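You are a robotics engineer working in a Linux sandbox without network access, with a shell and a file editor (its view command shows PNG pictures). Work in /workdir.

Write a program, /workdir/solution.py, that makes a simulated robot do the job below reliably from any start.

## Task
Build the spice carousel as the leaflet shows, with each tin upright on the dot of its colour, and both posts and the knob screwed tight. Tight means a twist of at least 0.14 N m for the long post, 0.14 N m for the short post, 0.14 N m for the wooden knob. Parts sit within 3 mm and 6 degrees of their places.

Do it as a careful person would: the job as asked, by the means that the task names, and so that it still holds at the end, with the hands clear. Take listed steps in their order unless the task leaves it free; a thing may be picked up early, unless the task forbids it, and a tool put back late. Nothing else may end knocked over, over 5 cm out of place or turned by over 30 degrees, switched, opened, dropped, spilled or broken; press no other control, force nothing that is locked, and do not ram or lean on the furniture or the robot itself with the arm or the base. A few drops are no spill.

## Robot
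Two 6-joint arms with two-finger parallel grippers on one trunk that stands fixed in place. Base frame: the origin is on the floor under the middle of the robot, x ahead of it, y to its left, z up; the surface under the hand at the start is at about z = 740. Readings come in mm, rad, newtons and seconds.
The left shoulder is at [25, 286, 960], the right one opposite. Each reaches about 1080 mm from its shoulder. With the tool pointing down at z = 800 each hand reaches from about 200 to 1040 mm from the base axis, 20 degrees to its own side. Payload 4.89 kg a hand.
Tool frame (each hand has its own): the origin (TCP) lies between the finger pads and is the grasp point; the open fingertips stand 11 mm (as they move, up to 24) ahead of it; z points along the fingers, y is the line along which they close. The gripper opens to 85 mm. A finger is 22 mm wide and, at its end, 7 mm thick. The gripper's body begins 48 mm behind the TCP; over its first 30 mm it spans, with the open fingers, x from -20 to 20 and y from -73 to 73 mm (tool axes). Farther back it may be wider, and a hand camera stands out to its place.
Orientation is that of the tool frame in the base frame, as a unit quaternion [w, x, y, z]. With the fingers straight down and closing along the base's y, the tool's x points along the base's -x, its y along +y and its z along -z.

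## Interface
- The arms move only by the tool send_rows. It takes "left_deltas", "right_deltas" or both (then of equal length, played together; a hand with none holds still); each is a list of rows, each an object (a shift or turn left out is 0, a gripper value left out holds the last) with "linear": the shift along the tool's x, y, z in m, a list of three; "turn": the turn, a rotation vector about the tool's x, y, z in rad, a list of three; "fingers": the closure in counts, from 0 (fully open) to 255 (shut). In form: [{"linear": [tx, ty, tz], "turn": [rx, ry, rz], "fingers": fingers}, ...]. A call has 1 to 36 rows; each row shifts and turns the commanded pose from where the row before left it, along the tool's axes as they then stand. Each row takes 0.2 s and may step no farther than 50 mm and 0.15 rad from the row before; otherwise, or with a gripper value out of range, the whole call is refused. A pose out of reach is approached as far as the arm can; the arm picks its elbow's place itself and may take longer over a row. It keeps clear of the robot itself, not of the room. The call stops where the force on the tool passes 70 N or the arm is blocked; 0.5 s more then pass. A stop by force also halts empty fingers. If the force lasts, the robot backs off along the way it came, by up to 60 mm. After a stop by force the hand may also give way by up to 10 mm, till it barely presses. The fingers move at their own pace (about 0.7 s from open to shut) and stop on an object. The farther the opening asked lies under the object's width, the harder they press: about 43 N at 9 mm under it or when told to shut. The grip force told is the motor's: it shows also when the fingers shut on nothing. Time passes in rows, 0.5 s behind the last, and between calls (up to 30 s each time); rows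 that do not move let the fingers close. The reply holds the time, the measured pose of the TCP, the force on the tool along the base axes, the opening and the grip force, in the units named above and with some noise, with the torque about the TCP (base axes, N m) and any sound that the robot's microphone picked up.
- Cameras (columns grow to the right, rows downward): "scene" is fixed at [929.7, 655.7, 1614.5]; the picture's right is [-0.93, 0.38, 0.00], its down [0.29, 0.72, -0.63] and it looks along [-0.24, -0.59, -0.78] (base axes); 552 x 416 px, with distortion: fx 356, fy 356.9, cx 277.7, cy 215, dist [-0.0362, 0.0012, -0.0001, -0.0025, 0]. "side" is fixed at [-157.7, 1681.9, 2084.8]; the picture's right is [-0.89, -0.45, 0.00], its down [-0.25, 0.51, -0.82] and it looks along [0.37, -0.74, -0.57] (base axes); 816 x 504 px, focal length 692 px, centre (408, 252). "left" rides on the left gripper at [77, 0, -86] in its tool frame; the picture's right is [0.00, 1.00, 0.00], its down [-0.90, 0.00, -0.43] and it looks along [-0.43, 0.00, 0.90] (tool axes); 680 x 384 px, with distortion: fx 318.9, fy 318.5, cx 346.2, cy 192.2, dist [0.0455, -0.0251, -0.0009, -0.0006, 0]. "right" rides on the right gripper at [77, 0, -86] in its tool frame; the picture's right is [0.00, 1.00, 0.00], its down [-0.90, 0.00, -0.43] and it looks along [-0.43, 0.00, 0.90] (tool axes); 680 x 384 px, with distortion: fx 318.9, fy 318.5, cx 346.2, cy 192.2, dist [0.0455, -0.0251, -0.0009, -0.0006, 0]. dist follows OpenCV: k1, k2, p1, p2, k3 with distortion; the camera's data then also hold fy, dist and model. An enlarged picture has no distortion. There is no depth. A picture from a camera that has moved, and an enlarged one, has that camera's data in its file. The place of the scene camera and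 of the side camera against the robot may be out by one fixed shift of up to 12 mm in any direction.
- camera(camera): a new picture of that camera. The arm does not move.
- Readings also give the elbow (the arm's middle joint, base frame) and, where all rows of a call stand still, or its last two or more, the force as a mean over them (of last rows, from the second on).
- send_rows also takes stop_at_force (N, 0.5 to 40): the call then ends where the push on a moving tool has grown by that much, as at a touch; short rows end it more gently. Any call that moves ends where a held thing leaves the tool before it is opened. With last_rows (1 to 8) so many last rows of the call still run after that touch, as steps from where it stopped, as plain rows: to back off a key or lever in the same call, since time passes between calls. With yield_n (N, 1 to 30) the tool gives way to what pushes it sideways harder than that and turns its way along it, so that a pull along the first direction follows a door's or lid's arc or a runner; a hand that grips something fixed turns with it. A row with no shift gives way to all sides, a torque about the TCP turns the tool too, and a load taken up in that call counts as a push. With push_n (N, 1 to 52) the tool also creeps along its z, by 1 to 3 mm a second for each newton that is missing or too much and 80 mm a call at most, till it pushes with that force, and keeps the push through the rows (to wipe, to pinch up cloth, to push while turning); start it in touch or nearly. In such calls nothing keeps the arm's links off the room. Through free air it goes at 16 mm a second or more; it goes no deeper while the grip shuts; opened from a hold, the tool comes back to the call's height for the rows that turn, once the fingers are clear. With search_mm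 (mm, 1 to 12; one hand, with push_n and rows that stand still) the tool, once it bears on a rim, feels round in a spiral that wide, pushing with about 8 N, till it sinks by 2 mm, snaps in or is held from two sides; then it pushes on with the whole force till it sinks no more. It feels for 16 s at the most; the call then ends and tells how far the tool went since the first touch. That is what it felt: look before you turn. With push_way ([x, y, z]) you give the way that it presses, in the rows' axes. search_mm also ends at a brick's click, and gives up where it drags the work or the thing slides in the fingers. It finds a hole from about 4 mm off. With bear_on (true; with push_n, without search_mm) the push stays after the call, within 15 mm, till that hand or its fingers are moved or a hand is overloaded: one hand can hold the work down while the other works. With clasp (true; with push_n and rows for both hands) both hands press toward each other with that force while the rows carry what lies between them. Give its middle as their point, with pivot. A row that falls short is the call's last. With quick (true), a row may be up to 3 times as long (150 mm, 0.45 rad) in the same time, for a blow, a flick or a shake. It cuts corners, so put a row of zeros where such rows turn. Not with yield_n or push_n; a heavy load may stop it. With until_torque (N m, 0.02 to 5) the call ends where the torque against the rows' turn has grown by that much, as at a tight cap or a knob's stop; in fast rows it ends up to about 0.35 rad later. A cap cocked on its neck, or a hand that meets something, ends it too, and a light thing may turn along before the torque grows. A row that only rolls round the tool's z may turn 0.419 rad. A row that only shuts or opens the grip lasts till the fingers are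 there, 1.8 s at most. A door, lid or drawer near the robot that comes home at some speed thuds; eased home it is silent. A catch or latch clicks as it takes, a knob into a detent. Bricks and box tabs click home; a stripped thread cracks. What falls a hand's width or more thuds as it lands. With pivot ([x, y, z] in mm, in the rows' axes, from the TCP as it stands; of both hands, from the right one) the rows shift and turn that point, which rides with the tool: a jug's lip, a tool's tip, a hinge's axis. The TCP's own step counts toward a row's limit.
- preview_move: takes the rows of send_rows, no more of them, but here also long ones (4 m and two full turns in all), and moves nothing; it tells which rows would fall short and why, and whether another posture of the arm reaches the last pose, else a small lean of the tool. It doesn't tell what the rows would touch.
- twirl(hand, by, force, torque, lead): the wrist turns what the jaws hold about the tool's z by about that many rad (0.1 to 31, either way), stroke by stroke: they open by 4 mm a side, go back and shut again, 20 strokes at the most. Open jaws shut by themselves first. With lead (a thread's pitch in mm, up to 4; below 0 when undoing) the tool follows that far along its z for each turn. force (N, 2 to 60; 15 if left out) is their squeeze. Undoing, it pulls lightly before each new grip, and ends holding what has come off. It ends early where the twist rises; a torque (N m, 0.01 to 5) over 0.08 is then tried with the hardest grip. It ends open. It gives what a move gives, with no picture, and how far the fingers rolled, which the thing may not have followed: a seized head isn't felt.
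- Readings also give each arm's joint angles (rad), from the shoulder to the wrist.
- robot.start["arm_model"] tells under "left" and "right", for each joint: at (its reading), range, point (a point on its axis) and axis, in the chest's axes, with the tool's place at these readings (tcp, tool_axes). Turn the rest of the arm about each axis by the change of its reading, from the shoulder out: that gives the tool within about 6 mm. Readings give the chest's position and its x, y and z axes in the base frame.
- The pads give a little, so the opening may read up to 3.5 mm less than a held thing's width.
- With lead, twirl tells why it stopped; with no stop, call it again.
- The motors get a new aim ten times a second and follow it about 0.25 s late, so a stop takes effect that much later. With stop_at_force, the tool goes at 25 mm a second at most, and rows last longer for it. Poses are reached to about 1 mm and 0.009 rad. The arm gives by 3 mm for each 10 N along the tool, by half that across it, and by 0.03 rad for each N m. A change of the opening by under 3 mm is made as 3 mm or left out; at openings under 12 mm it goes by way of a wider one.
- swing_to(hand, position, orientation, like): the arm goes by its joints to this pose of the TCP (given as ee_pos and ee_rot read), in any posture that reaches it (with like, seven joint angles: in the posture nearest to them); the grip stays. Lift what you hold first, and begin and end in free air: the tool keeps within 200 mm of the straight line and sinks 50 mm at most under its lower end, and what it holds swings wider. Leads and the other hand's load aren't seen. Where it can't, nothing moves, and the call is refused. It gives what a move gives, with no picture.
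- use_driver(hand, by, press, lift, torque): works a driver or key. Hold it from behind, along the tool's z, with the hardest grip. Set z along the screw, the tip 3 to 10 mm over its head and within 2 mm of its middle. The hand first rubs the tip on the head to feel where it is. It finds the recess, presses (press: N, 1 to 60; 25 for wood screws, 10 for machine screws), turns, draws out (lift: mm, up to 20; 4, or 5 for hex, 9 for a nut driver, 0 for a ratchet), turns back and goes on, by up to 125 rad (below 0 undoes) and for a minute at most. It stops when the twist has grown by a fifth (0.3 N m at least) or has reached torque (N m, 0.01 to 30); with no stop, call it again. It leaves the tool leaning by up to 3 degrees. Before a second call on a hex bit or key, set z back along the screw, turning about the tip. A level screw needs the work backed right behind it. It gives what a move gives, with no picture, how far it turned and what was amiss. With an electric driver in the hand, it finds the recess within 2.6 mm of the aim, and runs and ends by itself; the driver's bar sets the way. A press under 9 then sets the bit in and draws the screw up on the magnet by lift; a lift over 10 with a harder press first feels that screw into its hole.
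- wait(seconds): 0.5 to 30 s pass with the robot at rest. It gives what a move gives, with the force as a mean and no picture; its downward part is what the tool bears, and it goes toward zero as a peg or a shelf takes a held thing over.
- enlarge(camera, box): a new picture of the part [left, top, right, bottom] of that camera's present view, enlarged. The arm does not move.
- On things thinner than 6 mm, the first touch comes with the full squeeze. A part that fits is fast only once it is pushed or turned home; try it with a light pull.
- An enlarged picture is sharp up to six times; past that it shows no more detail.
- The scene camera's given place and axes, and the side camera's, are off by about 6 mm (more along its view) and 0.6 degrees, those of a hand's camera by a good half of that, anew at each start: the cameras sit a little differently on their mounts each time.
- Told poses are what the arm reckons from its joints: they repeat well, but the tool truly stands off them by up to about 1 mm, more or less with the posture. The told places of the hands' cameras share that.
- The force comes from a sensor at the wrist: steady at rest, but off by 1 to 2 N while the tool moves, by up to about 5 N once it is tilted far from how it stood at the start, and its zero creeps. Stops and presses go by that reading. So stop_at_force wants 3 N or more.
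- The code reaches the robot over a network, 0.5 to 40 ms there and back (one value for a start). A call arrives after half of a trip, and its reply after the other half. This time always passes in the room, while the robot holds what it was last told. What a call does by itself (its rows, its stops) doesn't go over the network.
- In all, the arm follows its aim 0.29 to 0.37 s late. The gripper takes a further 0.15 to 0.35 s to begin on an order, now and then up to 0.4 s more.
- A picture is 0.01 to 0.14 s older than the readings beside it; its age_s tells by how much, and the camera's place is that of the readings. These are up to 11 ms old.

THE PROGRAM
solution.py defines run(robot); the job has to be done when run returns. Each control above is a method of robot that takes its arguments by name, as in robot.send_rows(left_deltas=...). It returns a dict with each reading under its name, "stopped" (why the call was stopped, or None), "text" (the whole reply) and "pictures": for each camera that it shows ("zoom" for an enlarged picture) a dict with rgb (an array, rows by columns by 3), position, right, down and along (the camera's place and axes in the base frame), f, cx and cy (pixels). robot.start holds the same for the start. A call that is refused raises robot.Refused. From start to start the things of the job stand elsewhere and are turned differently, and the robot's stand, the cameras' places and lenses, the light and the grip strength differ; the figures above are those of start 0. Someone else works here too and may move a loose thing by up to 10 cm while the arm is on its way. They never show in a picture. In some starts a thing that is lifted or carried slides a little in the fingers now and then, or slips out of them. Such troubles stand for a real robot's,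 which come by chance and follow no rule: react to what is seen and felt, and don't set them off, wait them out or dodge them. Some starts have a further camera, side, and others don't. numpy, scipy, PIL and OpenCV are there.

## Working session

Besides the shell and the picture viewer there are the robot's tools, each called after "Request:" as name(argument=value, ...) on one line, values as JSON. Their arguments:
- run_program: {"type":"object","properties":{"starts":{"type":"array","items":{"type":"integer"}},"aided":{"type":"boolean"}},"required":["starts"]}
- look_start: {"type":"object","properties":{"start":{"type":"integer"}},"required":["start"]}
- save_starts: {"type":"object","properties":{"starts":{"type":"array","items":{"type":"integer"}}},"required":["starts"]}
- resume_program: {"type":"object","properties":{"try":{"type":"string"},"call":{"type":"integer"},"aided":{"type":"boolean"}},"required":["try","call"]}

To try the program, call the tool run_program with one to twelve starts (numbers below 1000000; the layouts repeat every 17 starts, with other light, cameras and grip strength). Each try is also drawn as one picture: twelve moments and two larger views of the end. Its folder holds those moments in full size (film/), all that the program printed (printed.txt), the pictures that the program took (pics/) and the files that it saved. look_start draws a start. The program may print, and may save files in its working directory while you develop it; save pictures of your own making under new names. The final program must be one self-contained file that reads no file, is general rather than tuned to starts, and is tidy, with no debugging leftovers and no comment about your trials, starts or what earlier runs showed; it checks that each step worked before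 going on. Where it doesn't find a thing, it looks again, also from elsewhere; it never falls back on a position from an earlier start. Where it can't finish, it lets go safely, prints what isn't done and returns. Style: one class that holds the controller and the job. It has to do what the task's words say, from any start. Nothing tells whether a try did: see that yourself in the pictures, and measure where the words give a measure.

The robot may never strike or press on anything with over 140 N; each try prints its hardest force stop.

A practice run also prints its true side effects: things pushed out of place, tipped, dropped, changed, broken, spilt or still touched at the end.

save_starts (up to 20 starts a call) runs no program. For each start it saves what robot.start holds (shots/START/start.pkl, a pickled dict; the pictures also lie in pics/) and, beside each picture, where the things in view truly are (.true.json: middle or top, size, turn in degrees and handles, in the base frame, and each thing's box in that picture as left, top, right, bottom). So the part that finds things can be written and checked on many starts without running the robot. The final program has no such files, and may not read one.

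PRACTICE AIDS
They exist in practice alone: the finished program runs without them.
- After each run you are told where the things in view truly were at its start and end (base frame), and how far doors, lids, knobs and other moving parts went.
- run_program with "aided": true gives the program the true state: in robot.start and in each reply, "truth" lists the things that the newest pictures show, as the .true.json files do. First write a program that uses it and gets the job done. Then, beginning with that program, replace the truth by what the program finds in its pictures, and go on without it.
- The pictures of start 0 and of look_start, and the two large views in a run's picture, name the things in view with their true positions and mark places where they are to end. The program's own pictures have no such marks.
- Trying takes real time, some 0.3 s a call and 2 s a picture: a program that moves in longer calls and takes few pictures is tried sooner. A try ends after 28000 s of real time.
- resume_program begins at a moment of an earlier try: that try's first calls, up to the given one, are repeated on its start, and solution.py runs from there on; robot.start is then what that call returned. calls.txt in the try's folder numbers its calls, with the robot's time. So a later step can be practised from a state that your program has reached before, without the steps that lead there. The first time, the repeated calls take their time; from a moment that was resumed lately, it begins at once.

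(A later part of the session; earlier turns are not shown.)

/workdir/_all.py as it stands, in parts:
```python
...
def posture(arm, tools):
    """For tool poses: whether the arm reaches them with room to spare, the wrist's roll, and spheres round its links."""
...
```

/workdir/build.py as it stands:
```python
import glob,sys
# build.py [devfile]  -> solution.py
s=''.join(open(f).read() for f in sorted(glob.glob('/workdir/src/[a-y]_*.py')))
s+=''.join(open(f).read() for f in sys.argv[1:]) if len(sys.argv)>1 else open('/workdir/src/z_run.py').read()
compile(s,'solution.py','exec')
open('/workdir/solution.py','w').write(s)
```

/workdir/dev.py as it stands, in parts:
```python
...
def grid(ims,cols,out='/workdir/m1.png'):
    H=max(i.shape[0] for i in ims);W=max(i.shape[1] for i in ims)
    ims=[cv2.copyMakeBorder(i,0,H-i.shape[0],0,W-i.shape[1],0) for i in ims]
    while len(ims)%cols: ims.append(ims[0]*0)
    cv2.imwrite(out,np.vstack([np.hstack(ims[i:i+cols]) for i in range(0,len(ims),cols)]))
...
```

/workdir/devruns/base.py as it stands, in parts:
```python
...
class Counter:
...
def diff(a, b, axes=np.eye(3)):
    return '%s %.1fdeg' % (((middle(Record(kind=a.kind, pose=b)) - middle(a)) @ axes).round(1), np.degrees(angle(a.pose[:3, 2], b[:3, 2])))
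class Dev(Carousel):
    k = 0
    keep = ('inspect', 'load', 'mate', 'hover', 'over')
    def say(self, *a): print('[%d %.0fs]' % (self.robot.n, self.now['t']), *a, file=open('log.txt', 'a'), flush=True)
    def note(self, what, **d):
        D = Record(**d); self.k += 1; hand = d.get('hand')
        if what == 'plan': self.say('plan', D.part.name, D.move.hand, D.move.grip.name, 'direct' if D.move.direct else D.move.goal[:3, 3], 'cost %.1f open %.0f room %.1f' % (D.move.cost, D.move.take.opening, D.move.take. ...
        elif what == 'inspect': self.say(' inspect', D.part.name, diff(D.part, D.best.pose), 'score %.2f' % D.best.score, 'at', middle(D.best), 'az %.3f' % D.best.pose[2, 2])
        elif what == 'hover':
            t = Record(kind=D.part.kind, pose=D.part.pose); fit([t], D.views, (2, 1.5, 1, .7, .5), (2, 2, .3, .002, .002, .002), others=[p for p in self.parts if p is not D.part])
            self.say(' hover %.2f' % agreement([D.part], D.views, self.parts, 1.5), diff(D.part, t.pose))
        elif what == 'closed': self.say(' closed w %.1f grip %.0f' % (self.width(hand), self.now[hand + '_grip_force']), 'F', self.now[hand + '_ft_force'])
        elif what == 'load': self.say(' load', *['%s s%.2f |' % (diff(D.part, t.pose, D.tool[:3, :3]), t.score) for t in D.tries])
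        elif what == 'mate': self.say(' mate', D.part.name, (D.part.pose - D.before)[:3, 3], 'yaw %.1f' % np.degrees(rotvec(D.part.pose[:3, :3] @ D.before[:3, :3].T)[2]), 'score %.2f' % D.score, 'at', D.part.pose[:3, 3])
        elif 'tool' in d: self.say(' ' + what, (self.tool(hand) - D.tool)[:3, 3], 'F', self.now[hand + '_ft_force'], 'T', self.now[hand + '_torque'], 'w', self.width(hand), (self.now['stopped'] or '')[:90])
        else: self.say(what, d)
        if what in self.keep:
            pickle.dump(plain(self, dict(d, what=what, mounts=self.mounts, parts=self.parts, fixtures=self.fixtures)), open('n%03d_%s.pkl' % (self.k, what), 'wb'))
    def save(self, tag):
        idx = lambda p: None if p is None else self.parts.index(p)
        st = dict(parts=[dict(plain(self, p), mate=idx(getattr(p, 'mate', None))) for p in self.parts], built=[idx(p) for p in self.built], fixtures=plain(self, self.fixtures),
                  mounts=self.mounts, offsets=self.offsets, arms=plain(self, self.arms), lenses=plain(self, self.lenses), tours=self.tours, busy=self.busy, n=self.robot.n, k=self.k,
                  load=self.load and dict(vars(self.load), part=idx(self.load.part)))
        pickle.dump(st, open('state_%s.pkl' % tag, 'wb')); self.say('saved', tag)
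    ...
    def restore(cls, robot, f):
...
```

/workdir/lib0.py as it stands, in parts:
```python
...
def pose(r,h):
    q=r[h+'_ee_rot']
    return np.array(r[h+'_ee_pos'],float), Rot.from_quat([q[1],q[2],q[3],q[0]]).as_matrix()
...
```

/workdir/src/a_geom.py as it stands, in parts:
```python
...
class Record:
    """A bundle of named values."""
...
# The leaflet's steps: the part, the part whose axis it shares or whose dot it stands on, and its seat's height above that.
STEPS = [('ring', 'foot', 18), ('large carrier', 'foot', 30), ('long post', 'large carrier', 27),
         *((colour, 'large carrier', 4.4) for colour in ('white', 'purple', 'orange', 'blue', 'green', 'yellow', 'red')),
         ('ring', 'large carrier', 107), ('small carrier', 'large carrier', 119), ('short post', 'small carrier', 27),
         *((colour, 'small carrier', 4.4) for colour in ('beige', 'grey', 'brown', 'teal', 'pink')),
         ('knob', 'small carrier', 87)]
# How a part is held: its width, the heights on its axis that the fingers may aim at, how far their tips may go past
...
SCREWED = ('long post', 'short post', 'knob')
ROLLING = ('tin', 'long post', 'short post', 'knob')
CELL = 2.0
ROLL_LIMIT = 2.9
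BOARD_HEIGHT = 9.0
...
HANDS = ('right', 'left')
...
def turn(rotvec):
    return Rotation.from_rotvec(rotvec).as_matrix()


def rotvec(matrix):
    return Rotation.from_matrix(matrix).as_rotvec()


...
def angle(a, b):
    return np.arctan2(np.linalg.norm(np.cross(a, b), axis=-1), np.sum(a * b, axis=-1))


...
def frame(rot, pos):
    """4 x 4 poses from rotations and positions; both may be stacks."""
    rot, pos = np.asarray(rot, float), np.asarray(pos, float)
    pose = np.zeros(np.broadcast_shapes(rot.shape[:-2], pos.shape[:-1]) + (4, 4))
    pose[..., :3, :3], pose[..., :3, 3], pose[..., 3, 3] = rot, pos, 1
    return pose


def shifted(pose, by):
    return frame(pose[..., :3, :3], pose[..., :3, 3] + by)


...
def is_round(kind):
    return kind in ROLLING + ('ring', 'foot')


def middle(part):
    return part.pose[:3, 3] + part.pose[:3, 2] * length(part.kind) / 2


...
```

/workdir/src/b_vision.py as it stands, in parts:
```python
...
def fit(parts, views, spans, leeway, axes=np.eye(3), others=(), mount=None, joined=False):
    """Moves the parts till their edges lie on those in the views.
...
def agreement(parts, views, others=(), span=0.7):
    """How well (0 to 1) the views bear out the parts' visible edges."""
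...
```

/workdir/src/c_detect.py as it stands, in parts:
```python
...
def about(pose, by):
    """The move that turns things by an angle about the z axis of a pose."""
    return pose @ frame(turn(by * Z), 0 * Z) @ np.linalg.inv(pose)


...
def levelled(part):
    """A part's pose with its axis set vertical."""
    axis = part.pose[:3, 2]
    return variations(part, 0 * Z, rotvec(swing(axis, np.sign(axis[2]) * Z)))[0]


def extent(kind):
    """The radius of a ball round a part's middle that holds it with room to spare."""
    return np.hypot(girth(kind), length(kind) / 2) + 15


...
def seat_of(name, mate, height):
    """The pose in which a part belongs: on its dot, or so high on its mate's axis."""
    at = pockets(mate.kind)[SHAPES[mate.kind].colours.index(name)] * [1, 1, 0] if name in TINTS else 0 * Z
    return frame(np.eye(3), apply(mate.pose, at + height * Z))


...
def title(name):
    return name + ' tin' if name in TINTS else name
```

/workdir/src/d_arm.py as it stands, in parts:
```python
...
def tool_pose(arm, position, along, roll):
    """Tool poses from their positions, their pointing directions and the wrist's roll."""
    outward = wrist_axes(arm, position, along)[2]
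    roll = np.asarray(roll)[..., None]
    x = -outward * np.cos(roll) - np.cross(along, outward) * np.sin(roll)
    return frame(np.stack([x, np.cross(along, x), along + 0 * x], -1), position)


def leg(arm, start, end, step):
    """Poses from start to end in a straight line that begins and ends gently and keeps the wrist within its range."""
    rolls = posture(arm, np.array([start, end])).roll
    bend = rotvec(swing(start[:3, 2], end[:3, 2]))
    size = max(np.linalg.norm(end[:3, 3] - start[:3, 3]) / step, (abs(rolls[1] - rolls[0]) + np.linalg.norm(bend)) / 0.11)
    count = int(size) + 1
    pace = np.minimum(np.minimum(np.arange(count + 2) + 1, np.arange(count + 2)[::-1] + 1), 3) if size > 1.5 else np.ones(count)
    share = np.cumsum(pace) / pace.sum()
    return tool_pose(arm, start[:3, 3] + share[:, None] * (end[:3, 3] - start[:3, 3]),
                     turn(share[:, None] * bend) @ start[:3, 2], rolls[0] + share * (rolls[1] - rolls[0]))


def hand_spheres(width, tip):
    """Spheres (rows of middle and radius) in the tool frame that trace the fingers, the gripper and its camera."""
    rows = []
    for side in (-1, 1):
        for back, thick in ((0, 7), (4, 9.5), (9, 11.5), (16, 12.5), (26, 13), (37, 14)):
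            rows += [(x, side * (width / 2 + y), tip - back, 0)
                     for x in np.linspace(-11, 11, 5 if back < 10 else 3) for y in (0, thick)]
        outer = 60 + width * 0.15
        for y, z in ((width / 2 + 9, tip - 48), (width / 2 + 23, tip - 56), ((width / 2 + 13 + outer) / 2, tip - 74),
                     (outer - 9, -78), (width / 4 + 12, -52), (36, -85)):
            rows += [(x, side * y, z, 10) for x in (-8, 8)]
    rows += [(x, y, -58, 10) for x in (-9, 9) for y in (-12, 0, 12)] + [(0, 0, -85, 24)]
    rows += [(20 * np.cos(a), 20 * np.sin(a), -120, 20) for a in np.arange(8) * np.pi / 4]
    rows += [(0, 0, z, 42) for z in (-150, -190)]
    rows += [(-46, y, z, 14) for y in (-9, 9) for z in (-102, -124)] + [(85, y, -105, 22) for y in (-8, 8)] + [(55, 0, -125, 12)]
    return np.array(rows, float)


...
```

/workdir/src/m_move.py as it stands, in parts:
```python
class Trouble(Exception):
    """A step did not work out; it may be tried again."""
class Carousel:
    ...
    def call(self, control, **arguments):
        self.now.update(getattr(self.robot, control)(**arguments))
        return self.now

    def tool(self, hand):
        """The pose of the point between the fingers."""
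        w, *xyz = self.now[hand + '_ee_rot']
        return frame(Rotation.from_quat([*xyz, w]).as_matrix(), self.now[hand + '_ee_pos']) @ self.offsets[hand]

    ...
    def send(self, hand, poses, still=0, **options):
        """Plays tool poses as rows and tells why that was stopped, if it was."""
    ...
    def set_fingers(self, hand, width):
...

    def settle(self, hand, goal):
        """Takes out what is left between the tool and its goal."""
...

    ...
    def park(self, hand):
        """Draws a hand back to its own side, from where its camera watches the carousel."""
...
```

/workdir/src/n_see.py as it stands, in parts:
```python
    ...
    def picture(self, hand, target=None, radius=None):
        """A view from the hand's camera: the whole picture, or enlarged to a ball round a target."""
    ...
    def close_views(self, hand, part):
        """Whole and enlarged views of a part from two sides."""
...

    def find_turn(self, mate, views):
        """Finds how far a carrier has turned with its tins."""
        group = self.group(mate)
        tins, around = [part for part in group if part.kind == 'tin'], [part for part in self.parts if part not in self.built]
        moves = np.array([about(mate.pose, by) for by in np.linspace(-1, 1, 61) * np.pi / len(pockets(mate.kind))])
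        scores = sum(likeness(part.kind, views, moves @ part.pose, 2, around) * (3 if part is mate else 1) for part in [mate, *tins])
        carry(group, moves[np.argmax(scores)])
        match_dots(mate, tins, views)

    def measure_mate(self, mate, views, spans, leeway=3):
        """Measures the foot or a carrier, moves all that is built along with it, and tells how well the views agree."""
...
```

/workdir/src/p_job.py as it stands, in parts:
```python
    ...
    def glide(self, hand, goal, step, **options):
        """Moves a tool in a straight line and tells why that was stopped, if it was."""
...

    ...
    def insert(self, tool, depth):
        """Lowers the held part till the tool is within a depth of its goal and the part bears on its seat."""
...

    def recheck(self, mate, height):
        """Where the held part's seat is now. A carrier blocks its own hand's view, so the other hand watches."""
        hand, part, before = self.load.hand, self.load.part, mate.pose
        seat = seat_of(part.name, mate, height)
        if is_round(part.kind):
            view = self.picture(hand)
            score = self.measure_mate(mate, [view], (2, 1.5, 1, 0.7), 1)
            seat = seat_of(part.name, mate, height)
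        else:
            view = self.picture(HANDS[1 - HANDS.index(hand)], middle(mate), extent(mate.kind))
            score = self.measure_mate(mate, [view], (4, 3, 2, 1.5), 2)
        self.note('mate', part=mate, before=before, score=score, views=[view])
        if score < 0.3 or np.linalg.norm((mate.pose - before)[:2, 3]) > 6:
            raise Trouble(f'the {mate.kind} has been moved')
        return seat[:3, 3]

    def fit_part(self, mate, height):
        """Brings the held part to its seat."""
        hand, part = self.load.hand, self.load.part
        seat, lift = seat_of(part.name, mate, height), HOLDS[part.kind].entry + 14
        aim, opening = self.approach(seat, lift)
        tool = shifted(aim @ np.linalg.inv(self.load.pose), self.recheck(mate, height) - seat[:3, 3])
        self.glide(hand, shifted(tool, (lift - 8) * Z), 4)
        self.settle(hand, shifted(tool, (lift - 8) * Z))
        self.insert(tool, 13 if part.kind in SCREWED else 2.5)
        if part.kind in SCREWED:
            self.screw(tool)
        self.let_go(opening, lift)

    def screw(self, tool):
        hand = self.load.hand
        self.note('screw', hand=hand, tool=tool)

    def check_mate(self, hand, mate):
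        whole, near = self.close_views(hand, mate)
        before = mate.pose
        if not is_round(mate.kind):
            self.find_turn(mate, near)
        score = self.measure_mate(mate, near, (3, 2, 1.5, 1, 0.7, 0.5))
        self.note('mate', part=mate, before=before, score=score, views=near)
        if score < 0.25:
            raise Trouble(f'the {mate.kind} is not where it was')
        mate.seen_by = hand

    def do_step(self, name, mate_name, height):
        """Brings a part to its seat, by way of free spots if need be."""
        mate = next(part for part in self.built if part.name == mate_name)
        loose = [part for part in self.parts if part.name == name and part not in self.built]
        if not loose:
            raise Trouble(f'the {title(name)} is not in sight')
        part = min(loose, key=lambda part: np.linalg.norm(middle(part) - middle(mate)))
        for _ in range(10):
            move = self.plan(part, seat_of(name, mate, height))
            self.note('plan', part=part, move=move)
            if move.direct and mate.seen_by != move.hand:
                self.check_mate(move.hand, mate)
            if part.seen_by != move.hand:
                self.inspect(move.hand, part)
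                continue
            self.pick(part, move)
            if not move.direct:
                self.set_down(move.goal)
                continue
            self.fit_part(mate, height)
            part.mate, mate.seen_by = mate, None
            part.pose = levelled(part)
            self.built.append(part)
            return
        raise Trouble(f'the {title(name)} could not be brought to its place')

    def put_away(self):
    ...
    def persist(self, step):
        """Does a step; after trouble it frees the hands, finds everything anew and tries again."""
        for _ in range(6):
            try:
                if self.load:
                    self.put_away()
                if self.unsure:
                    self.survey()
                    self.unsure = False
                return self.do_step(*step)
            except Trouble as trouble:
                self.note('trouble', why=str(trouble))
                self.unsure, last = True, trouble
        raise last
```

Request:
resume_program(try="013_start0", call=145)

```text
start 0: the program ran to its end; ended at 413 s after 44 calls; force stops 0; side effects: sc post0 is still touched; picture: runs/015_start0/film.png
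truly, at the start (base frame, mm): carousel foot middle [690.0, 4.0, 775.0], turned -131.0 degrees; bearing ring middle [870.0, 39.0, 746.0], turned -153.0 degrees; red spice tin middle [549.0, -250.0, 775.0], turned 27.0 degrees; yellow spice tin middle [658.0, -169.0, 784.0], turned -90.0 degrees; green spice tin middle [796.0, -167.0, 784.0], turned 110.0 degrees; blue spice tin middle [555.0, -354.0, 775.0], turned 165.0 degrees; orange spice tin middle [874.0, -240.0, 784.0], turned 128.0 degrees; purple spice tin middle [816.0, -330.0, 784.0], turned 6.0 degrees; white spice tin middle [656.0, -456.0, 779.0], turned -56.0 degrees; large carrier middle [924.0, 364.0, 762.0], turned -86.0 degrees; bearing ring middle [554.0, 415.0, 746.0], turned 172.0 degrees; pink spice tin middle [732.0, -317.0, 784.0], turned -90.0 degrees; teal spice tin middle [732.0, -169.0, 784.0], turned -90.0 degrees; brown spice tin middle [644.0, -275.0, 784.0], turned 91.0 degrees; grey spice tin middle [732.0, -243.0, 784.0], turned -90.0 degrees; beige spice tin middle [751.0, -414.0, 784.0], turned 129.0 degrees
truly, at the end (base frame, mm): carousel foot middle [693.0, 2.0, 778.0], turned -133.0 degrees; red spice tin middle [549.0, -250.0, 775.0], turned 27.0 degrees; yellow spice tin middle [658.0, -169.0, 784.0], turned -90.0 degrees; green spice tin middle [796.0, -167.0, 784.0], turned 110.0 degrees; blue spice tin middle [555.0, -354.0, 775.0], turned 165.0 degrees; orange spice tin middle [874.0, -240.0, 784.0], turned 128.0 degrees; purple spice tin middle [816.0, -330.0, 784.0], turned 7.0 degrees; white spice tin middle [656.0, -456.0, 779.0], turned -56.0 degrees; large carrier middle [693.0, 2.0, 786.0], turned -121.0 degrees; bearing ring middle [554.0, 415.0, 746.0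], turned 172.0 degrees; pink spice tin middle [732.0, -317.0, 784.0], turned -90.0 degrees; teal spice tin middle [732.0, -169.0, 784.0], turned -90.0 degrees; brown spice tin middle [644.0, -275.0, 784.0], turned 91.0 degrees; grey spice tin middle [732.0, -243.0, 784.0], turned -90.0 degrees; beige spice tin middle [751.0, -414.0, 784.0], turned 129.0 degrees; small carrier middle [689.0, 240.0, 762.0], turned -90.0 degrees
```

```bash
cd /workdir && cat runs/015*/log.txt
```

```text
[146 361s]  twirl [-0.52  0.41  3.36] F [-0.3, -1.1, 0.1] T [0.13, -0.05, 0.01] w 35.7 
[146 361s] 18.326 7
[147 361s] post [-0.75  0.45  3.6 ] 0.6709099987493994
[150 365s] 0.018 [-0.11, -0.07, 0.0] [-0.5, 0.6, -1.0] None 
[151 366s] 0.041 [-0.07, -0.05, 0.02] [-0.3, 0.4, -0.3] None 
[152 368s] 0.059 [-0.02, 0.08, 0.02] [0.7, 0.2, 0.2] None 
[153 369s] 0.076 [-0.04, -0.01, 0.01] [0.1, 0.2, -0.4] None 
[154 370s] 0.101 [-0.02, 0.01, 0.03] [0.1, 0.0, 0.2] None 
[155 371s] 0.119 [-0.05, -0.07, 0.05] [-0.4, 0.2, -0.5] None 
[156 373s] 0.140 [-0.01, 0.02, 0.04] [0.2, -0.1, 0.0] None 
[157 374s] 0.156 [0.01, -0.02, 0.05] [0.0, -0.2, -0.7] None 
[158 375s] 0.182 [0.07, -0.02, 0.07] [0.0, -0.5, -0.2] None 
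[159 376s] 0.198 [-0.07, -0.03, 0.08] [-0.1, 0.4, 0.0] None 
[160 377s] 0.217 [0.05, -0.07, 0.11] [-0.3, -0.5, -0.2] None 
[161 379s] 0.236 [0.03, 0.06, 0.09] [0.6, -0.2, -0.8] None 
[162 380s] 0.253 [0.04, 0.1, 0.13] [0.8, -0.2, -0.4] None 
[163 381s] 0.277 [0.07, 0.04, 0.12] [0.3, -0.6, -0.6] None 
[164 382s] 0.298 [0.03, -0.02, 0.13] [-0.2, -0.2, -0.4] None 
[165 384s] 0.315 [0.03, 0.0, 0.13] [0.1, -0.2, -0.5] None 
[166 385s] 0.341 [-0.1, 0.01, 0.15] [0.2, 0.5, -0.2] None 
[167 386s] 0.353 [-0.05, 0.02, 0.17] [0.2, 0.2, -0.4] None 
[168 387s] 0.377 [-0.03, 0.02, 0.17] [0.2, 0.1, -0.1] None 
[169 388s] 0.398 [0.03, -0.02, 0.18] [0.0, -0.2, -0.2] None 
[170 390s] 0.420 [-0.01, -0.08, 0.18] [-0.4, 0.2, -0.1] None 
[171 391s] 0.433 [0.09, 0.02, 0.21] [0.2, -0.5, -0.3] None 
[172 392s] 0.451 [0.04, -0.03, 0.2] [0.1, -0.2, -0.6] None 
[173 393s] 0.472 [0.0, -0.05, 0.22] [-0.2, 0.1, -0.4] None 
[174 394s] 0.491 [0.02, -0.02, 0.23] [1.9, 2.4, 0.3] None 
[175 396s] 0.493 [0.03, -0.07, 0.21] [-0.8, 3.0, 0.4] None 
[176 397s] 0.497 [-0.1, -0.22, 0.12] [-2.6, 6.0, 0.1] None 
[177 398s] 0.499 [-0.11, -0.19, 0.08] [-2.5, 5.9, 0.2] None 
[178 399s] 0.502 [-0.06, -0.13, 0.14] [-3.4, 9.4, 0.1] None 
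[179 400s] 0.502 [-0.07, -0.11, 0.12] [-3.2, 9.4, 0.0] None 
[180 402s] 0.510 [0.08, -0.07, 0.03] [-3.0, 11.1, -0.9] None 
[181 403s] 0.512 [0.06, -0.07, -0.02] [-2.9, 11.2, -0.5] None 
[182 404s] 0.510 [0.2, -0.01, -0.04] [-2.9, 12.1, 2.3] None 
[183 405s] 0.510 [0.22, -0.04, -0.03] [-3.0, 11.9, 2.2] None 
[184 406s] 0.516 [0.29, 0.01, 0.05] [-3.6, 13.8, 1.1] None 
[185 408s] 0.516 [0.29, 0.03, 0.05] [-3.2, 13.6, 1.4] None 
[186 409s] 0.522 [0.26, -0.04, 0.04] [-4.3, 14.6, 4.4] None 
[187 410s] 0.522 [0.28, -0.07, 0.05] [-4.0, 14.4, 4.2] None 
[188 411s] 0.526 [0.29, -0.07, 0.03] [-3.9, 15.1, 5.1] None 
[189 413s] 0.526 [0.32, -0.05, 0.02] [-3.6, 15.0, 5.0] None 
```

```bash
cd /workdir && cat > devruns/r2.py <<'E'
def run(robot):
    c = Dev.restore(robot, '/workdir/runs/013_start0/state_s.pkl'); tool = pickle.load(open('/workdir/runs/013_start0/tool.pkl', 'rb')); h = 'right'
    part = c.load.part; mate = c.built[-1]; seat = seat_of('long post', mate, 27)
    c.picture('left', seat[:3, 3], 40)
    r = c.call('twirl', hand=h, by=31, lead=1.25, force=15, torque=0.2)
    c.note('twirl', hand=h, tool=tool); c.say(r['fingers rolled'], r['strokes'], r['right_joint angles'])
    c.picture('left', seat[:3, 3], 40)
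    c.glide(h, shifted(tool, 3.3 * Z), 10)
    for by, n in ((0.04, 13), (0.04, 13), (-0.04, 13), (0.04, 25)):
        c.set_fingers(h, 13); t0 = c.tool(h); out = []
        for k in range(n):
            r = c.call('send_rows', right_deltas=[{'turn': [0, 0, by]}, {}, {}])
            out.append('%.2f:%.2f' % (rotvec((np.linalg.inv(t0) @ c.tool(h))[:3, :3])[2], r[h + '_torque'][2]))
        c.say(*out, r[h + '_ft_force'], r['text'].split('\n')[-1])
        c.set_fingers(h, 35); c.glide(h, shifted(tool, 3.3 * Z), 10)
    c.picture('left', seat[:3, 3], 40)
E
python build.py devruns/base.py devruns/r2.py
```

```text
(no output)
```

Request:
resume_program(try="013_start0", call=145)

```text
start 0: the program ran to its end; ended at 469 s after 81 calls; force stops 0; side effects: none; picture: runs/016_start0/film.png
truly, at the start (base frame, mm): carousel foot middle [690.0, 4.0, 775.0], turned -131.0 degrees; bearing ring middle [870.0, 39.0, 746.0], turned -153.0 degrees; red spice tin middle [549.0, -250.0, 775.0], turned 27.0 degrees; yellow spice tin middle [658.0, -169.0, 784.0], turned -90.0 degrees; green spice tin middle [796.0, -167.0, 784.0], turned 110.0 degrees; blue spice tin middle [555.0, -354.0, 775.0], turned 165.0 degrees; orange spice tin middle [874.0, -240.0, 784.0], turned 128.0 degrees; purple spice tin middle [816.0, -330.0, 784.0], turned 6.0 degrees; white spice tin middle [656.0, -456.0, 779.0], turned -56.0 degrees; large carrier middle [924.0, 364.0, 762.0], turned -86.0 degrees; bearing ring middle [554.0, 415.0, 746.0], turned 172.0 degrees; pink spice tin middle [732.0, -317.0, 784.0], turned -90.0 degrees; teal spice tin middle [732.0, -169.0, 784.0], turned -90.0 degrees; brown spice tin middle [644.0, -275.0, 784.0], turned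 91.0 degrees; grey spice tin middle [732.0, -243.0, 784.0], turned -90.0 degrees; beige spice tin middle [751.0, -414.0, 784.0], turned 129.0 degrees
truly, at the end (base frame, mm): carousel foot middle [690.0, 4.0, 775.0], turned -131.0 degrees; red spice tin middle [549.0, -250.0, 775.0], turned 27.0 degrees; yellow spice tin middle [658.0, -169.0, 784.0], turned -90.0 degrees; green spice tin middle [796.0, -167.0, 784.0], turned 110.0 degrees; blue spice tin middle [555.0, -354.0, 775.0], turned 165.0 degrees; orange spice tin middle [874.0, -240.0, 784.0], turned 128.0 degrees; purple spice tin middle [816.0, -330.0, 784.0], turned 7.0 degrees; white spice tin middle [656.0, -456.0, 779.0], turned -56.0 degrees; large carrier middle [691.0, 4.0, 783.0], turned -120.0 degrees; bearing ring middle [554.0, 415.0, 746.0], turned 172.0 degrees; pink spice tin middle [732.0, -317.0, 784.0], turned -90.0 degrees; teal spice tin middle [732.0, -169.0, 784.0], turned -90.0 degrees; brown spice tin middle [644.0, -275.0, 784.0], turned 91.0 degrees; grey spice tin middle [732.0, -243.0, 784.0], turned -90.0 degrees; beige spice tin middle [751.0, -414.0, 784.0], turned 129.0 degrees; small carrier middle [689.0, 240.0, 762.0], turned -90.0 degrees
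```

```bash
cd /workdir && cat runs/016*/log.txt; ls runs/016*/pics/*.png
```

```text
[147 360s]  twirl [-0.12  1.01  3.16] F [-0.4, -0.2, -0.3] T [0.01, -0.08, 0.01] w 35.7 
[147 360s] 18.326 7 [0.419, 0.723, 0.0, 1.227, 1.963, 1.583, 2.573]
[163 384s] 0.04:0.02 0.08:0.03 0.12:0.04 0.15:0.05 0.20:0.10 0.24:0.11 0.28:0.13 0.31:0.15 0.35:0.16 0.39:0.20 0.43:0.21 0.47:0.23 0.51:0.25 [-0.8, -3.3, 0.1] chest axes: [[1.0, 0.0, 0.0], [0.0, 1.0, 0.0001], [0.0, -0.0001, 1.0]]
[179 406s] 0.03:0.24 0.07:0.23 0.10:0.28 0.14:0.36 0.19:0.41 0.23:0.35 0.27:0.30 0.31:0.24 0.35:0.24 0.39:0.18 0.43:0.15 0.47:0.24 0.51:0.31 [0.2, -0.3, -1.0] chest axes: [[1.0, 0.0, 0.0], [0.0, 1.0, 0.0], [0.0, 0.0, 1.0]]
[195 428s] -0.03:-0.26 -0.07:-0.25 -0.11:-0.24 -0.15:-0.23 -0.19:-0.18 -0.23:-0.16 -0.27:-0.14 -0.32:-0.12 -0.36:-0.10 -0.39:-0.09 -0.43:-0.06 -0.47:-0.04 -0.52:-0.02 [0.2, 0.5, -0.1] chest axes: [[1.0, 0.0, 0.0], [0.0, 1.0, 0.0], [0.0, 0.0, 1.0]]
[223 464s] 0.03:0.03 0.08:0.05 0.12:0.08 0.15:0.09 0.20:0.12 0.23:0.13 0.28:0.14 0.32:0.16 0.36:0.20 0.39:0.20 0.43:0.24 0.47:0.23 0.51:0.23 0.55:0.37 0.59:0.36 0.62:0.36 0.67:0.31 0.71:0.27 0.75:0.20 0.79:0.15 0.83:0.15 0.87:0.22 0.91:0.33 0.95:0.35 0.99:0.37 [-1.9, -2.5, -0.2] chest axes: [[1.0, 0.0, 0.0001], [0.0, 1.0, 0.0001], [-0.0001, -0.0001, 1.0]]
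runs/016_start0/pics/175_zoom.png
runs/016_start0/pics/178_zoom.png
runs/016_start0/pics/261_zoom.png
```

```bash
cd /workdir && python - <<'E'
from dev import *
grid([cv2.imread('runs/016_start0/pics/%d_zoom.png'%i) for i in (175,178,261)],3)
E
```

```text
(no output)
```

View /workdir/m1.png

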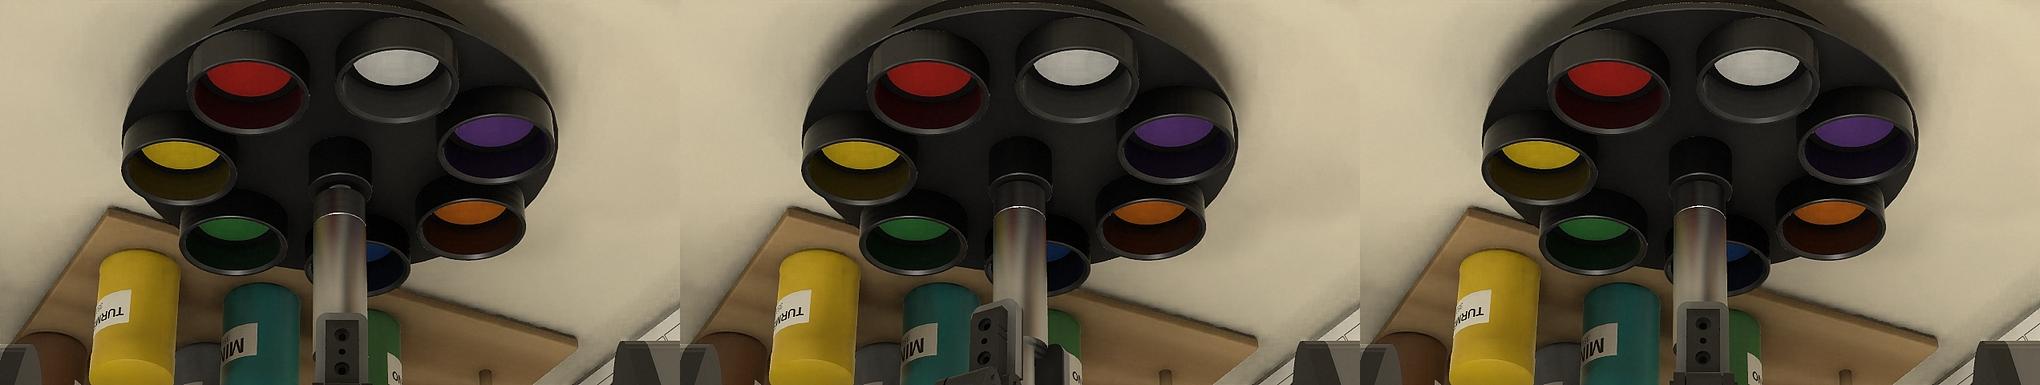

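```bash
cd /workdir
python - <<'E'
f='/workdir/src/a_geom.py'; s=open(f).read()
s=s.replace("('long post', 'large carrier', 27)","('long post', 'large carrier', 29.7)").replace("('ring', 'large carrier', 107), ('small carrier', 'large carrier', 119), ('short post', 'small carrier', 27)","('ring', 'large carrier', 109.7), ('small carrier', 'large carrier', 121.7), ('short post', 'small carrier', 29.7)").replace("('knob', 'small carrier', 87)","('knob', 'small carrier', 92.4)")
s=s.replace("CELL = 2.0\n","THREAD = Record(pitch=1.25, turns=3, tight=0.14, aim=0.22)\nCELL = 2.0\n")
open(f,'w').write(s)
f='/workdir/src/p_job.py'; s=open(f).read()
s=s.replace("""        self.insert(tool, 13 if part.kind in SCREWED else 2.5)
        if part.kind in SCREWED:
            self.screw(tool)
""","""        self.insert(tool, 2.5 + THREAD.pitch * THREAD.turns * (part.kind in SCREWED))
        if part.kind in SCREWED:
            self.screw(opening)
""")
a=s.index("    def screw("); b=s.index("    def check_mate")
s=s[:a]+'''    def twist(self, hand):
        """The torque with which a tool that points down turns a thread home."""
        return np.mean([self.call('wait', seconds=0.5)[hand + '_torque'][2] for _ in range(2)])

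    def screw(self, opening):
        """Runs the held part down its thread and tightens it."""
        load, hand = self.load, self.load.hand
        tool = shifted(self.tool(hand), -THREAD.pitch * THREAD.turns * Z)
        axis = frame(np.eye(3), (tool @ load.pose)[:3, 3])
        start = about(axis, posture(self.arms[hand], tool).roll + 0.4) @ tool
        for _ in range(3):
            self.call('twirl', hand=hand, by=2 * np.pi * (THREAD.turns + 0.5), lead=THREAD.pitch, force=15, torque=0.1)
            self.note('twirl %.1f' % self.now['fingers rolled'], hand=hand, tool=tool)
            self.set_fingers(hand, opening)
            self.glide(hand, start, 10)
            self.settle(hand, start)
            zero, twists = self.twist(hand), []
            self.set_fingers(hand, load.width - 11)
            for by in np.arange(1, 26) * 0.04:
                self.send(hand, (about(axis, -by) @ start)[None], still=1)
                twists.append(self.twist(hand) - zero)
                if min(twists[-2:]) > THREAD.aim:
                    break
            self.note('twists', t=np.round(twists, 2), force=self.now[hand + '_ft_force'])
            if np.mean(twists[-3:]) > THREAD.tight + 0.03:
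                return
        raise Trouble(f'the {load.part.name} does not come tight')

    def verify(self, hand, part, seat):
        """Looks at the carousel and makes sure that a part sits in its place."""
        near = self.check_mate(hand, part.mate)
        before = part.pose
        fit([part], near, (3, 2, 1.5, 1, 0.7, 0.5), (2, 2, 3, 0.01, 0.01, 0.01), others=self.parts)
        score = agreement([part], near, self.parts, 0.7)
        self.note('verify', part=part, before=before, score=score, seat=seat(), views=near)

'''+s[b:]
s=s.replace("        mate.seen_by = hand\n","        mate.seen_by = hand\n        return near\n")
s=s.replace("""            self.built.append(part)
            return
""","""            self.built.append(part)
            self.verify(move.hand, part, lambda: seat_of(name, mate, height))
            return
""")
open(f,'w').write(s)
f='/workdir/devruns/base.py'; s=open(f).read()
s=s.replace("""        elif 'tool' in d:""","""        elif what == 'verify': self.say(' verify', D.part.name, 'moved', diff(D.part, D.before), 'off seat', (D.part.pose - D.seat)[:3, 3], 'tilt %.1f' % np.degrees(angle(D.part.pose[:3, 2], Z)), 'score %.2f' % D.score)
        elif 'tool' in d:""").replace("'hover', 'over')","'hover', 'verify')")
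open(f,'w').write(s)
E
cat > devruns/r3.py <<'E'
def run(robot):
    c = Dev(Counter(robot)); t = time.time()
    for i, step in enumerate(STEPS):
        c.persist(step); c.save(str(i + 1))
    for h in HANDS: c.park(h)
    c.say('done', time.time() - t, time.process_time())
E
python build.py devruns/base.py devruns/r3.py
```

```text
(no output)
```

Request:
run_program(starts=[0])

```text
start 0: the program crashed; ended at 250 s after 122 calls; force stops 0; side effects: none; picture: runs/017_start0/film.png
truly, at the start (base frame, mm): carousel foot middle [690.0, 4.0, 775.0], turned -131.0 degrees; bearing ring middle [870.0, 39.0, 746.0], turned -153.0 degrees; red spice tin middle [549.0, -250.0, 775.0], turned 27.0 degrees; yellow spice tin middle [658.0, -169.0, 784.0], turned -90.0 degrees; green spice tin middle [796.0, -167.0, 784.0], turned 110.0 degrees; blue spice tin middle [555.0, -354.0, 775.0], turned 165.0 degrees; orange spice tin middle [874.0, -240.0, 784.0], turned 128.0 degrees; purple spice tin middle [816.0, -330.0, 784.0], turned 6.0 degrees; white spice tin middle [656.0, -456.0, 779.0], turned -56.0 degrees; large carrier middle [924.0, 364.0, 762.0], turned -86.0 degrees; bearing ring middle [554.0, 415.0, 746.0], turned 172.0 degrees; pink spice tin middle [732.0, -317.0, 784.0], turned -90.0 degrees; teal spice tin middle [732.0, -169.0, 784.0], turned -90.0 degrees; brown spice tin middle [644.0, -275.0, 784.0], turned 91.0 degrees; grey spice tin middle [732.0, -243.0, 784.0], turned -90.0 degrees; beige spice tin middle [751.0, -414.0, 784.0], turned 129.0 degrees
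truly, at the end (base frame, mm): carousel foot middle [690.0, 4.0, 775.0], turned -131.0 degrees; bearing ring middle [690.0, 4.0, 764.0], turned -162.0 degrees; red spice tin middle [549.0, -250.0, 775.0], turned 27.0 degrees; yellow spice tin middle [658.0, -169.0, 784.0], turned -90.0 degrees; green spice tin middle [796.0, -167.0, 784.0], turned 110.0 degrees; blue spice tin middle [555.0, -354.0, 775.0], turned 165.0 degrees; orange spice tin middle [874.0, -240.0, 784.0], turned 128.0 degrees; purple spice tin middle [816.0, -330.0, 784.0], turned 6.0 degrees; white spice tin middle [656.0, -456.0, 779.0], turned -56.0 degrees; large carrier middle [690.0, 4.0, 783.0], turned -120.0 degrees; bearing ring middle [554.0, 415.0, 746.0], turned 172.0 degrees; pink spice tin middle [732.0, -317.0, 784.0], turned -90.0 degrees; teal spice tin middle [732.0, -169.0, 784.0], turned -90.0 degrees; brown spice tin middle [644.0, -275.0, 784.0], turned 91.0 degrees; grey spice tin middle [732.0, -243.0, 784.0], turned -90.0 degrees; beige spice tin middle [751.0, -414.0, 784.0], turned 129.0 degrees
Traceback (most recent call last):
  File "solution.py", line 1574, in run
    c.persist(step); c.save(str(i + 1))
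    ~~~~~~~~~^^^^^^
  File "solution.py", line 1508, in persist
    return self.do_step(*step)
           ~~~~~~~~~~~~^^^^^^^
  File "solution.py", line 1471, in do_step
    self.check_mate(move.hand, mate)
    ~~~~~~~~~~~~~~~^^^^^^^^^^^^^^^^^
  File "solution.py", line 1449, in check_mate
    whole, near = self.close_views(hand, mate)
                  ~~~~~~~~~~~~~~~~^^^^^^^^^^^^
  File "solution.py", line 1152, in close_views
    self.travel(hand, pose)
    ~~~~~~~~~~~^^^^^^^^^^^^
  File "solution.py", line 950, in travel
    self.park(self.busy)
    ~~~~~~~~~^^^^^^^^^^^
  File "solution.py", line 963, in park
    self.travel(hand, pose)
    ~~~~~~~~~~~^^^^^^^^^^^^
  File "solution.py", line 952, in travel
    stopped = self.send(hand, self.route(hand, goal), still=2)
  File "solution.py", line 885, in send
    if self.call('send_rows', **{hand + '_deltas': rows}, **options)['stopped']:
       ~~~~~~~~~^^^^^^^^^^^^^^^^^^^^^^^^^^^^^^^^^^^^^^^^^^^^^^^^^^^^
  File "solution.py", line 867, in call
    self.now.update(getattr(self.robot, control)(**arguments))
                    ~~~~~~~~~~~~~~~~~~~~~~~~~~~~^^^^^^^^^^^^^
  File "solution.py", line 1532, in f
    return getattr(self.r, k)(**a)
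           ~~~~~~~~~~~~~~~~~~^^^^^
Refused: row 15 steps farther than a row can; nothing moved
```

```bash
cd /workdir; grep -v -e saved -e hover -e closed runs/017*/log.txt | tail -n +17 | cut -c1-170
```

```text
[112 235s]  insert [ 0.12 -0.3  -0.19] F [0.3, 0.6, -1.6] T [-0.08, 0.04, 0.02] w 30.1 stopped in row 16 (left hand): the force on the tool changed by as much as was aske
[121 249s]  mate foot [-0.2  -1.86 -0.4 ] yaw 0.0 score 0.57 at [688.75   2.67 739.03]
[121 249s]  verify large carrier moved [-0.3 -1.9 -0. ] 0.1deg off seat [ 0.34 -0.56 -0.43] tilt 0.1 score 0.82
[121 249s] plan long post right (0, 72, 3) direct cost 4.2 open 42 room 10.8
```

```bash
cd /workdir && python - <<'E'
f='/workdir/src/d_arm.py'; s=open(f).read()
a=s.index("    count = int(size) + 1\n"); b=s.index("def hand_spheres")
s=s[:a]+'''    for _ in range(6):
        count = int(size) + 1
        pace = np.minimum(np.minimum(np.arange(count + 2) + 1, np.arange(count + 2)[::-1] + 1), 3) if size > 1.5 else np.ones(count)
        share = np.append(0, np.cumsum(pace) / pace.sum())
        poses = tool_pose(arm, start[:3, 3] + share[:, None] * (end[:3, 3] - start[:3, 3]),
                          turn(share[:, None] * bend) @ start[:3, 2], rolls[0] + share * (rolls[1] - rolls[0]))
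        sharpest = np.linalg.norm(rotvec(np.swapaxes(poses[:-1, :3, :3], 1, 2) @ poses[1:, :3, :3]), axis=1).max()
        if sharpest < 0.135:
            break
        size = (size + 1) * min(sharpest / 0.12, 1.5)
    return poses[1:]


'''+s[b:]
open(f,'w').write(s)
f='/workdir/src/p_job.py'; s=open(f).read()
a=s.index("    def verify("); b=s.index("    def do_step")
s=s[:a]+'''    def check_mate(self, hand, mate, newcomers=()):
        """Measures the foot or a carrier from close by."""
        near = self.close_views(hand, mate)[1]
        before = mate.pose
        if not is_round(mate.kind):
            self.find_turn(mate, near, newcomers)
        score = self.measure_mate(mate, near, (3, 2, 1.5, 1, 0.7, 0.5))
        self.note('mate', part=mate, before=before, score=score, views=near)
        if score < 0.25:
            raise Trouble(f'the {mate.kind} is not where it was')
        mate.seen_by = hand
        return near

    def verify(self, hand, part, mate, height):
        """Makes sure that a part sits in its place, and counts it as built."""
        part.pose, before = levelled(part), levelled(part)
        near = self.check_mate(hand, mate, [part] if part.kind == 'tin' else []) if is_round(part.kind) else self.close_views(hand, part)[1]
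        fit([part], near, (3, 2, 1.5, 1, 0.7, 0.5), (2, 2, 3, 0.01, 0.01, 0.05), others=self.parts)
        score, off = agreement([part], near, self.parts, 0.7), (part.pose - seat_of(part.name, mate, height))[:3, 3]
        self.note('verify', part=part, before=before, score=score, seat=seat_of(part.name, mate, height), views=near)
        if score < 0.25 or np.hypot(*off[:2]) > 3 or abs(off[2]) > 6 or angle(part.pose[:3, 2], Z) > 0.07:
            raise Trouble(f'the {title(part.name)} does not sit in its place')
        part.pose, part.mate, part.seen_by = levelled(part), mate, hand
        self.built.append(part)

'''+s[b:]
s=s.replace("""            part.mate, mate.seen_by = mate, None
            part.pose = levelled(part)
            self.built.append(part)
            self.verify(move.hand, part, lambda: seat_of(name, mate, height))
            return
""","""            return self.verify(move.hand, part, mate, height)
""")
a=s.index("    def recheck("); b=s.index("    def fit_part")
s=s[:a]+'''    def recheck(self, mate):
        """Makes sure that the mate has stayed. A carrier blocks its own hand's view, so the other hand watches for it."""
        hand, poses, before = self.load.hand, [part.pose for part in self.built], mate.pose
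        own = is_round(self.load.part.kind)
        view = self.picture(hand) if own else self.picture(HANDS[1 - HANDS.index(hand)], middle(mate), extent(mate.kind))
        score = self.measure_mate(mate, [view], *(((2, 1.5, 1, 0.7), 1) if own else ((4, 3, 2, 1.5), 2)))
        self.note('mate', part=mate, before=before, score=score, views=[view])
        if score < 0.3 or np.linalg.norm((mate.pose - before)[:2, 3]) > 6:
            raise Trouble(f'the {mate.kind} has been moved')
        for part, pose in zip(self.built, [] if own else poses):
            part.pose = pose

'''+s[b:]
s=s.replace("""        tool = shifted(aim @ np.linalg.inv(self.load.pose), self.recheck(mate, height) - seat[:3, 3])
""","""        self.recheck(mate)
        tool = shifted(aim @ np.linalg.inv(self.load.pose), (seat_of(part.name, mate, height) - seat)[:3, 3])
""")
open(f,'w').write(s)
f='/workdir/src/n_see.py'; s=open(f).read()
s=s.replace('''    def find_turn(self, mate, views):
        """Finds how far a carrier has turned with its tins."""
        group = self.group(mate)
        tins, around = [part for part in group if part.kind == 'tin'], [part for part in self.parts if part not in self.built]
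''','''    def find_turn(self, mate, views, newcomers=()):
        """Finds how far a carrier has turned with its tins."""
        group = [*self.group(mate), *newcomers]
        tins, around = [part for part in group if part.kind == 'tin'], [part for part in self.parts if part not in self.built + group]
''')
open(f,'w').write(s)
E
python build.py devruns/base.py devruns/r3.py
```

```text
(no output)
```

Request:
run_program(starts=[0])

```text
start 0: the program crashed; ended at 1265 s after 588 calls; force stops 0; side effects: none; picture: runs/018_start0/film.png
truly, at the start (base frame, mm): carousel foot middle [690.0, 4.0, 775.0], turned -131.0 degrees; bearing ring middle [870.0, 39.0, 746.0], turned -153.0 degrees; red spice tin middle [549.0, -250.0, 775.0], turned 27.0 degrees; yellow spice tin middle [658.0, -169.0, 784.0], turned -90.0 degrees; green spice tin middle [796.0, -167.0, 784.0], turned 110.0 degrees; blue spice tin middle [555.0, -354.0, 775.0], turned 165.0 degrees; orange spice tin middle [874.0, -240.0, 784.0], turned 128.0 degrees; purple spice tin middle [816.0, -330.0, 784.0], turned 6.0 degrees; white spice tin middle [656.0, -456.0, 779.0], turned -56.0 degrees; large carrier middle [924.0, 364.0, 762.0], turned -86.0 degrees; bearing ring middle [554.0, 415.0, 746.0], turned 172.0 degrees; pink spice tin middle [732.0, -317.0, 784.0], turned -90.0 degrees; teal spice tin middle [732.0, -169.0, 784.0], turned -90.0 degrees; brown spice tin middle [644.0, -275.0, 784.0], turned 91.0 degrees; grey spice tin middle [732.0, -243.0, 784.0], turned -90.0 degrees; beige spice tin middle [751.0, -414.0, 784.0], turned 129.0 degrees
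truly, at the end (base frame, mm): carousel foot middle [688.0, -1.0, 775.0], turned 33.0 degrees; bearing ring middle [688.0, -1.0, 764.0], turned 2.0 degrees; red spice tin middle [549.0, -250.0, 775.0], turned 27.0 degrees; yellow spice tin middle [658.0, -169.0, 784.0], turned -90.0 degrees; green spice tin middle [796.0, -167.0, 784.0], turned 110.0 degrees; blue spice tin middle [555.0, -354.0, 775.0], turned 165.0 degrees; orange spice tin middle [874.0, -240.0, 784.0], turned 128.0 degrees; purple spice tin middle [816.0, -330.0, 784.0], turned 7.0 degrees; white spice tin middle [656.0, -456.0, 779.0], turned -56.0 degrees; large carrier middle [689.0, -1.0, 783.0], turned 44.0 degrees; bearing ring middle [554.0, 415.0, 746.0], turned 172.0 degrees; pink spice tin middle [732.0, -317.0, 784.0], turned -90.0 degrees; teal spice tin middle [732.0, -169.0, 784.0], turned -90.0 degrees; brown spice tin middle [644.0, -275.0, 784.0], turned 91.0 degrees; grey spice tin middle [732.0, -243.0, 784.0], turned -90.0 degrees; beige spice tin middle [751.0, -414.0, 784.0], turned 129.0 degrees
Traceback (most recent call last):
  File "solution.py", line 1578, in run
    c.persist(step); c.save(str(i + 1))
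    ~~~~~~~~~^^^^^^
  File "solution.py", line 1516, in persist
    raise last
  File "solution.py", line 1512, in persist
    return self.do_step(*step)
           ~~~~~~~~~~~~^^^^^^^
  File "solution.py", line 1473, in do_step
    raise Trouble(f'the {title(name)} is not in sight')
<run_path>.Trouble: the long post is not in sight
```

```bash
cd /workdir; grep -v -e saved -e hover -e closed runs/018*/log.txt | tail -n +17 | cut -c1-150
```

```text
[112 232s]  insert [-0.12 -0.34 -0.29] F [0.7, 0.4, -2.3] T [-0.05, 0.08, 0.04] w 30.1 stopped in row 17 (left hand): the force on the tool changed by
[121 246s]  verify large carrier moved [ 0.   0.2 -0.1] 0.0deg off seat [-0.22 -0.41 -0.21] tilt 0.0 score 0.82
[121 246s] plan long post right (0, 72, 3) direct cost 4.2 open 42 room 10.8
[128 263s]  mate large carrier [1.24 1.67 0.42] yaw 0.0 score 0.80 at [689.74   3.86 769.46]
[134 272s]  inspect long post [ 0.1 -0.2  0.4] 0.1deg score 0.54 at [ 887.43 -179.95  816.75] az 1.000
[134 272s] plan long post right (0, 72, 3) direct cost 3.7 open 42 room 10.8
[143 287s]  load [0.  0.1 0.2] 0.7deg s0.61 | [-4.5 -0.2  9.9] 5.3deg s0.40 |
[145 292s]  load [-0.2  0.1  0.5] 0.1deg s0.64 | [-2.6  0.1 10.6] 11.6deg s0.41 |
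[146 292s]  mate large carrier [-0.1   0.14  0.08] yaw 0.0 score 0.74 at [689.64   4.   769.54]
[151 300s]  insert [ 0.39 -0.06  3.72] F [1.7, 0.8, -1.1] T [-0.03, 0.01, 0.02] w 24.1 stopped in row 13 (right hand): the force on the tool changed b
[152 365s]  twirl 18.3 [ 0.46  0.85 -0.23] F [0.0, -0.3, 0.0] T [0.03, 0.0, 0.0] w 35.7 
[235 456s] twists {'t': array([ 0.01,  0.02,  0.04,  0.06,  0.08,  0.1 ,  0.09,  0.02,  0.16,  0.16,  0.08,  0.15,  0.03, -0.06, -0.04, -0.02,  0.06, 
[236 467s]  twirl 0.0 [ 4.89  1.64 -0.06] F [0.4, 0.1, -0.5] T [-0.03, 0.05, 0.0] w 35.7 the twist at the wrist rose to the torque asked for
[319 555s] twists {'t': array([ 0.09, -0.05, -0.04, -0.15, -0.12, -0.04,  0.02,  0.02,  0.01,  0.01,  0.03,  0.  ,  0.02,  0.03,  0.09,  0.2 ,  0.26, 
[320 579s]  twirl 2.1 [ 1.95 -1.44  0.35] F [0.0, 0.4, -0.9] T [-0.06, -0.01, 0.0] w 35.7 the twist at the wrist rose to the torque asked for
[331 592s] twists {'t': array([0.3]), 'force': [8.3, -5.5, 0.1]}
[340 606s]  mate large carrier [ 0.27 -1.51  1.01] yaw 164.4 score 0.26 at [689.91   2.49 770.55]
[340 606s]  verify long post moved [3.5 3.5 1. ] 0.1deg off seat [-1.5  -3.53 -1.39] tilt 0.1 score 0.71
[340 606s] trouble {'why': 'the long post does not sit in its place'}
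[377 685s] plan long post right (90, 55, 8) [ 626.72 -105.36  752.01] cost 22.6 open 42 room 4.3
[384 733s]  inspect long post [ 6.8 19.1  0.2] 10.4deg score 0.39 at [ 905.48 -276.47  760.75] az -0.006
[384 733s] plan long post right (120, 55, 3) [ 614.77 -462.1   752.01] cost 29.1 open 42 room 1.7
[394 756s]  load [ 1.4 -0.4 -0.1] 1.5deg s0.20 | [-10.5   0.2   0.8] 17.4deg s0.27 |
[397 766s]  load [ 0.9  0.3 -0.2] 1.4deg s0.17 | [  3.6   0.3 -10.7] 12.2deg s0.19 |
[399 772s]  down [ 0.52  0.12 -4.94] F [-0.6, -0.2, -1.0] T [-0.01, -0.02, -0.01] w 23.4 
[401 777s] plan long post right (72, 55, 3) [ 549.45 -457.15  740.01] cost 17.0 open 42 room 2.5
[408 789s]  inspect long post [59.4 -5.   5.3] 179.5deg score 0.40 at [ 609.38 -462.1   752.4 ] az 0.002
[408 789s] plan long post right (-90, 55, 3) [ 621.6  -457.52  752.01] cost 19.9 open 42 room 20.5
[418 811s]  load [ 0.1 -0.2  1.1] 0.2deg s0.39 | [11.9  0.2  3.2] 6.6deg s0.30 |
[420 817s]  load [-0.7 -0.6 -0. ] 0.4deg s0.34 | [ 7.3 -0.3 12.4] 11.3deg s0.25 |
[422 823s]  down [-0.45 -0.13 -0.18] F [0.7, 0.7, -0.1] T [-0.09, 0.07, 0.0] w 22.8 stopped in row 12 (right hand): the force on the tool changed by a
[424 827s] plan long post right (60, 55, 3) [ 569.45 -497.15  740.01] cost 12.9 open 42 room 11.2
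[431 840s]  inspect long post [53.9 45.7  1. ] 177.6deg score 0.47 at [ 622.89 -451.58  752.87] az 0.038
[431 840s] trouble {'why': 'no hand can take the long post where it is'}
[468 916s] trouble {'why': 'the long post is not in sight'}
[506 1030s] trouble {'why': 'the long post is not in sight'}
[544 1143s] plan long post left (72, 72, 3) [849.45 442.85 749.01] cost 13.6 open 42 room 10.6
[550 1182s]  inspect long post [-1.3 -0.5 -2.3] 2.4deg score 0.09 at [853.67 449.68 755.42] az 0.032
[550 1182s] trouble {'why': 'the long post is not where it was seen'}
[588 1265s] trouble {'why': 'the long post is not in sight'}
```

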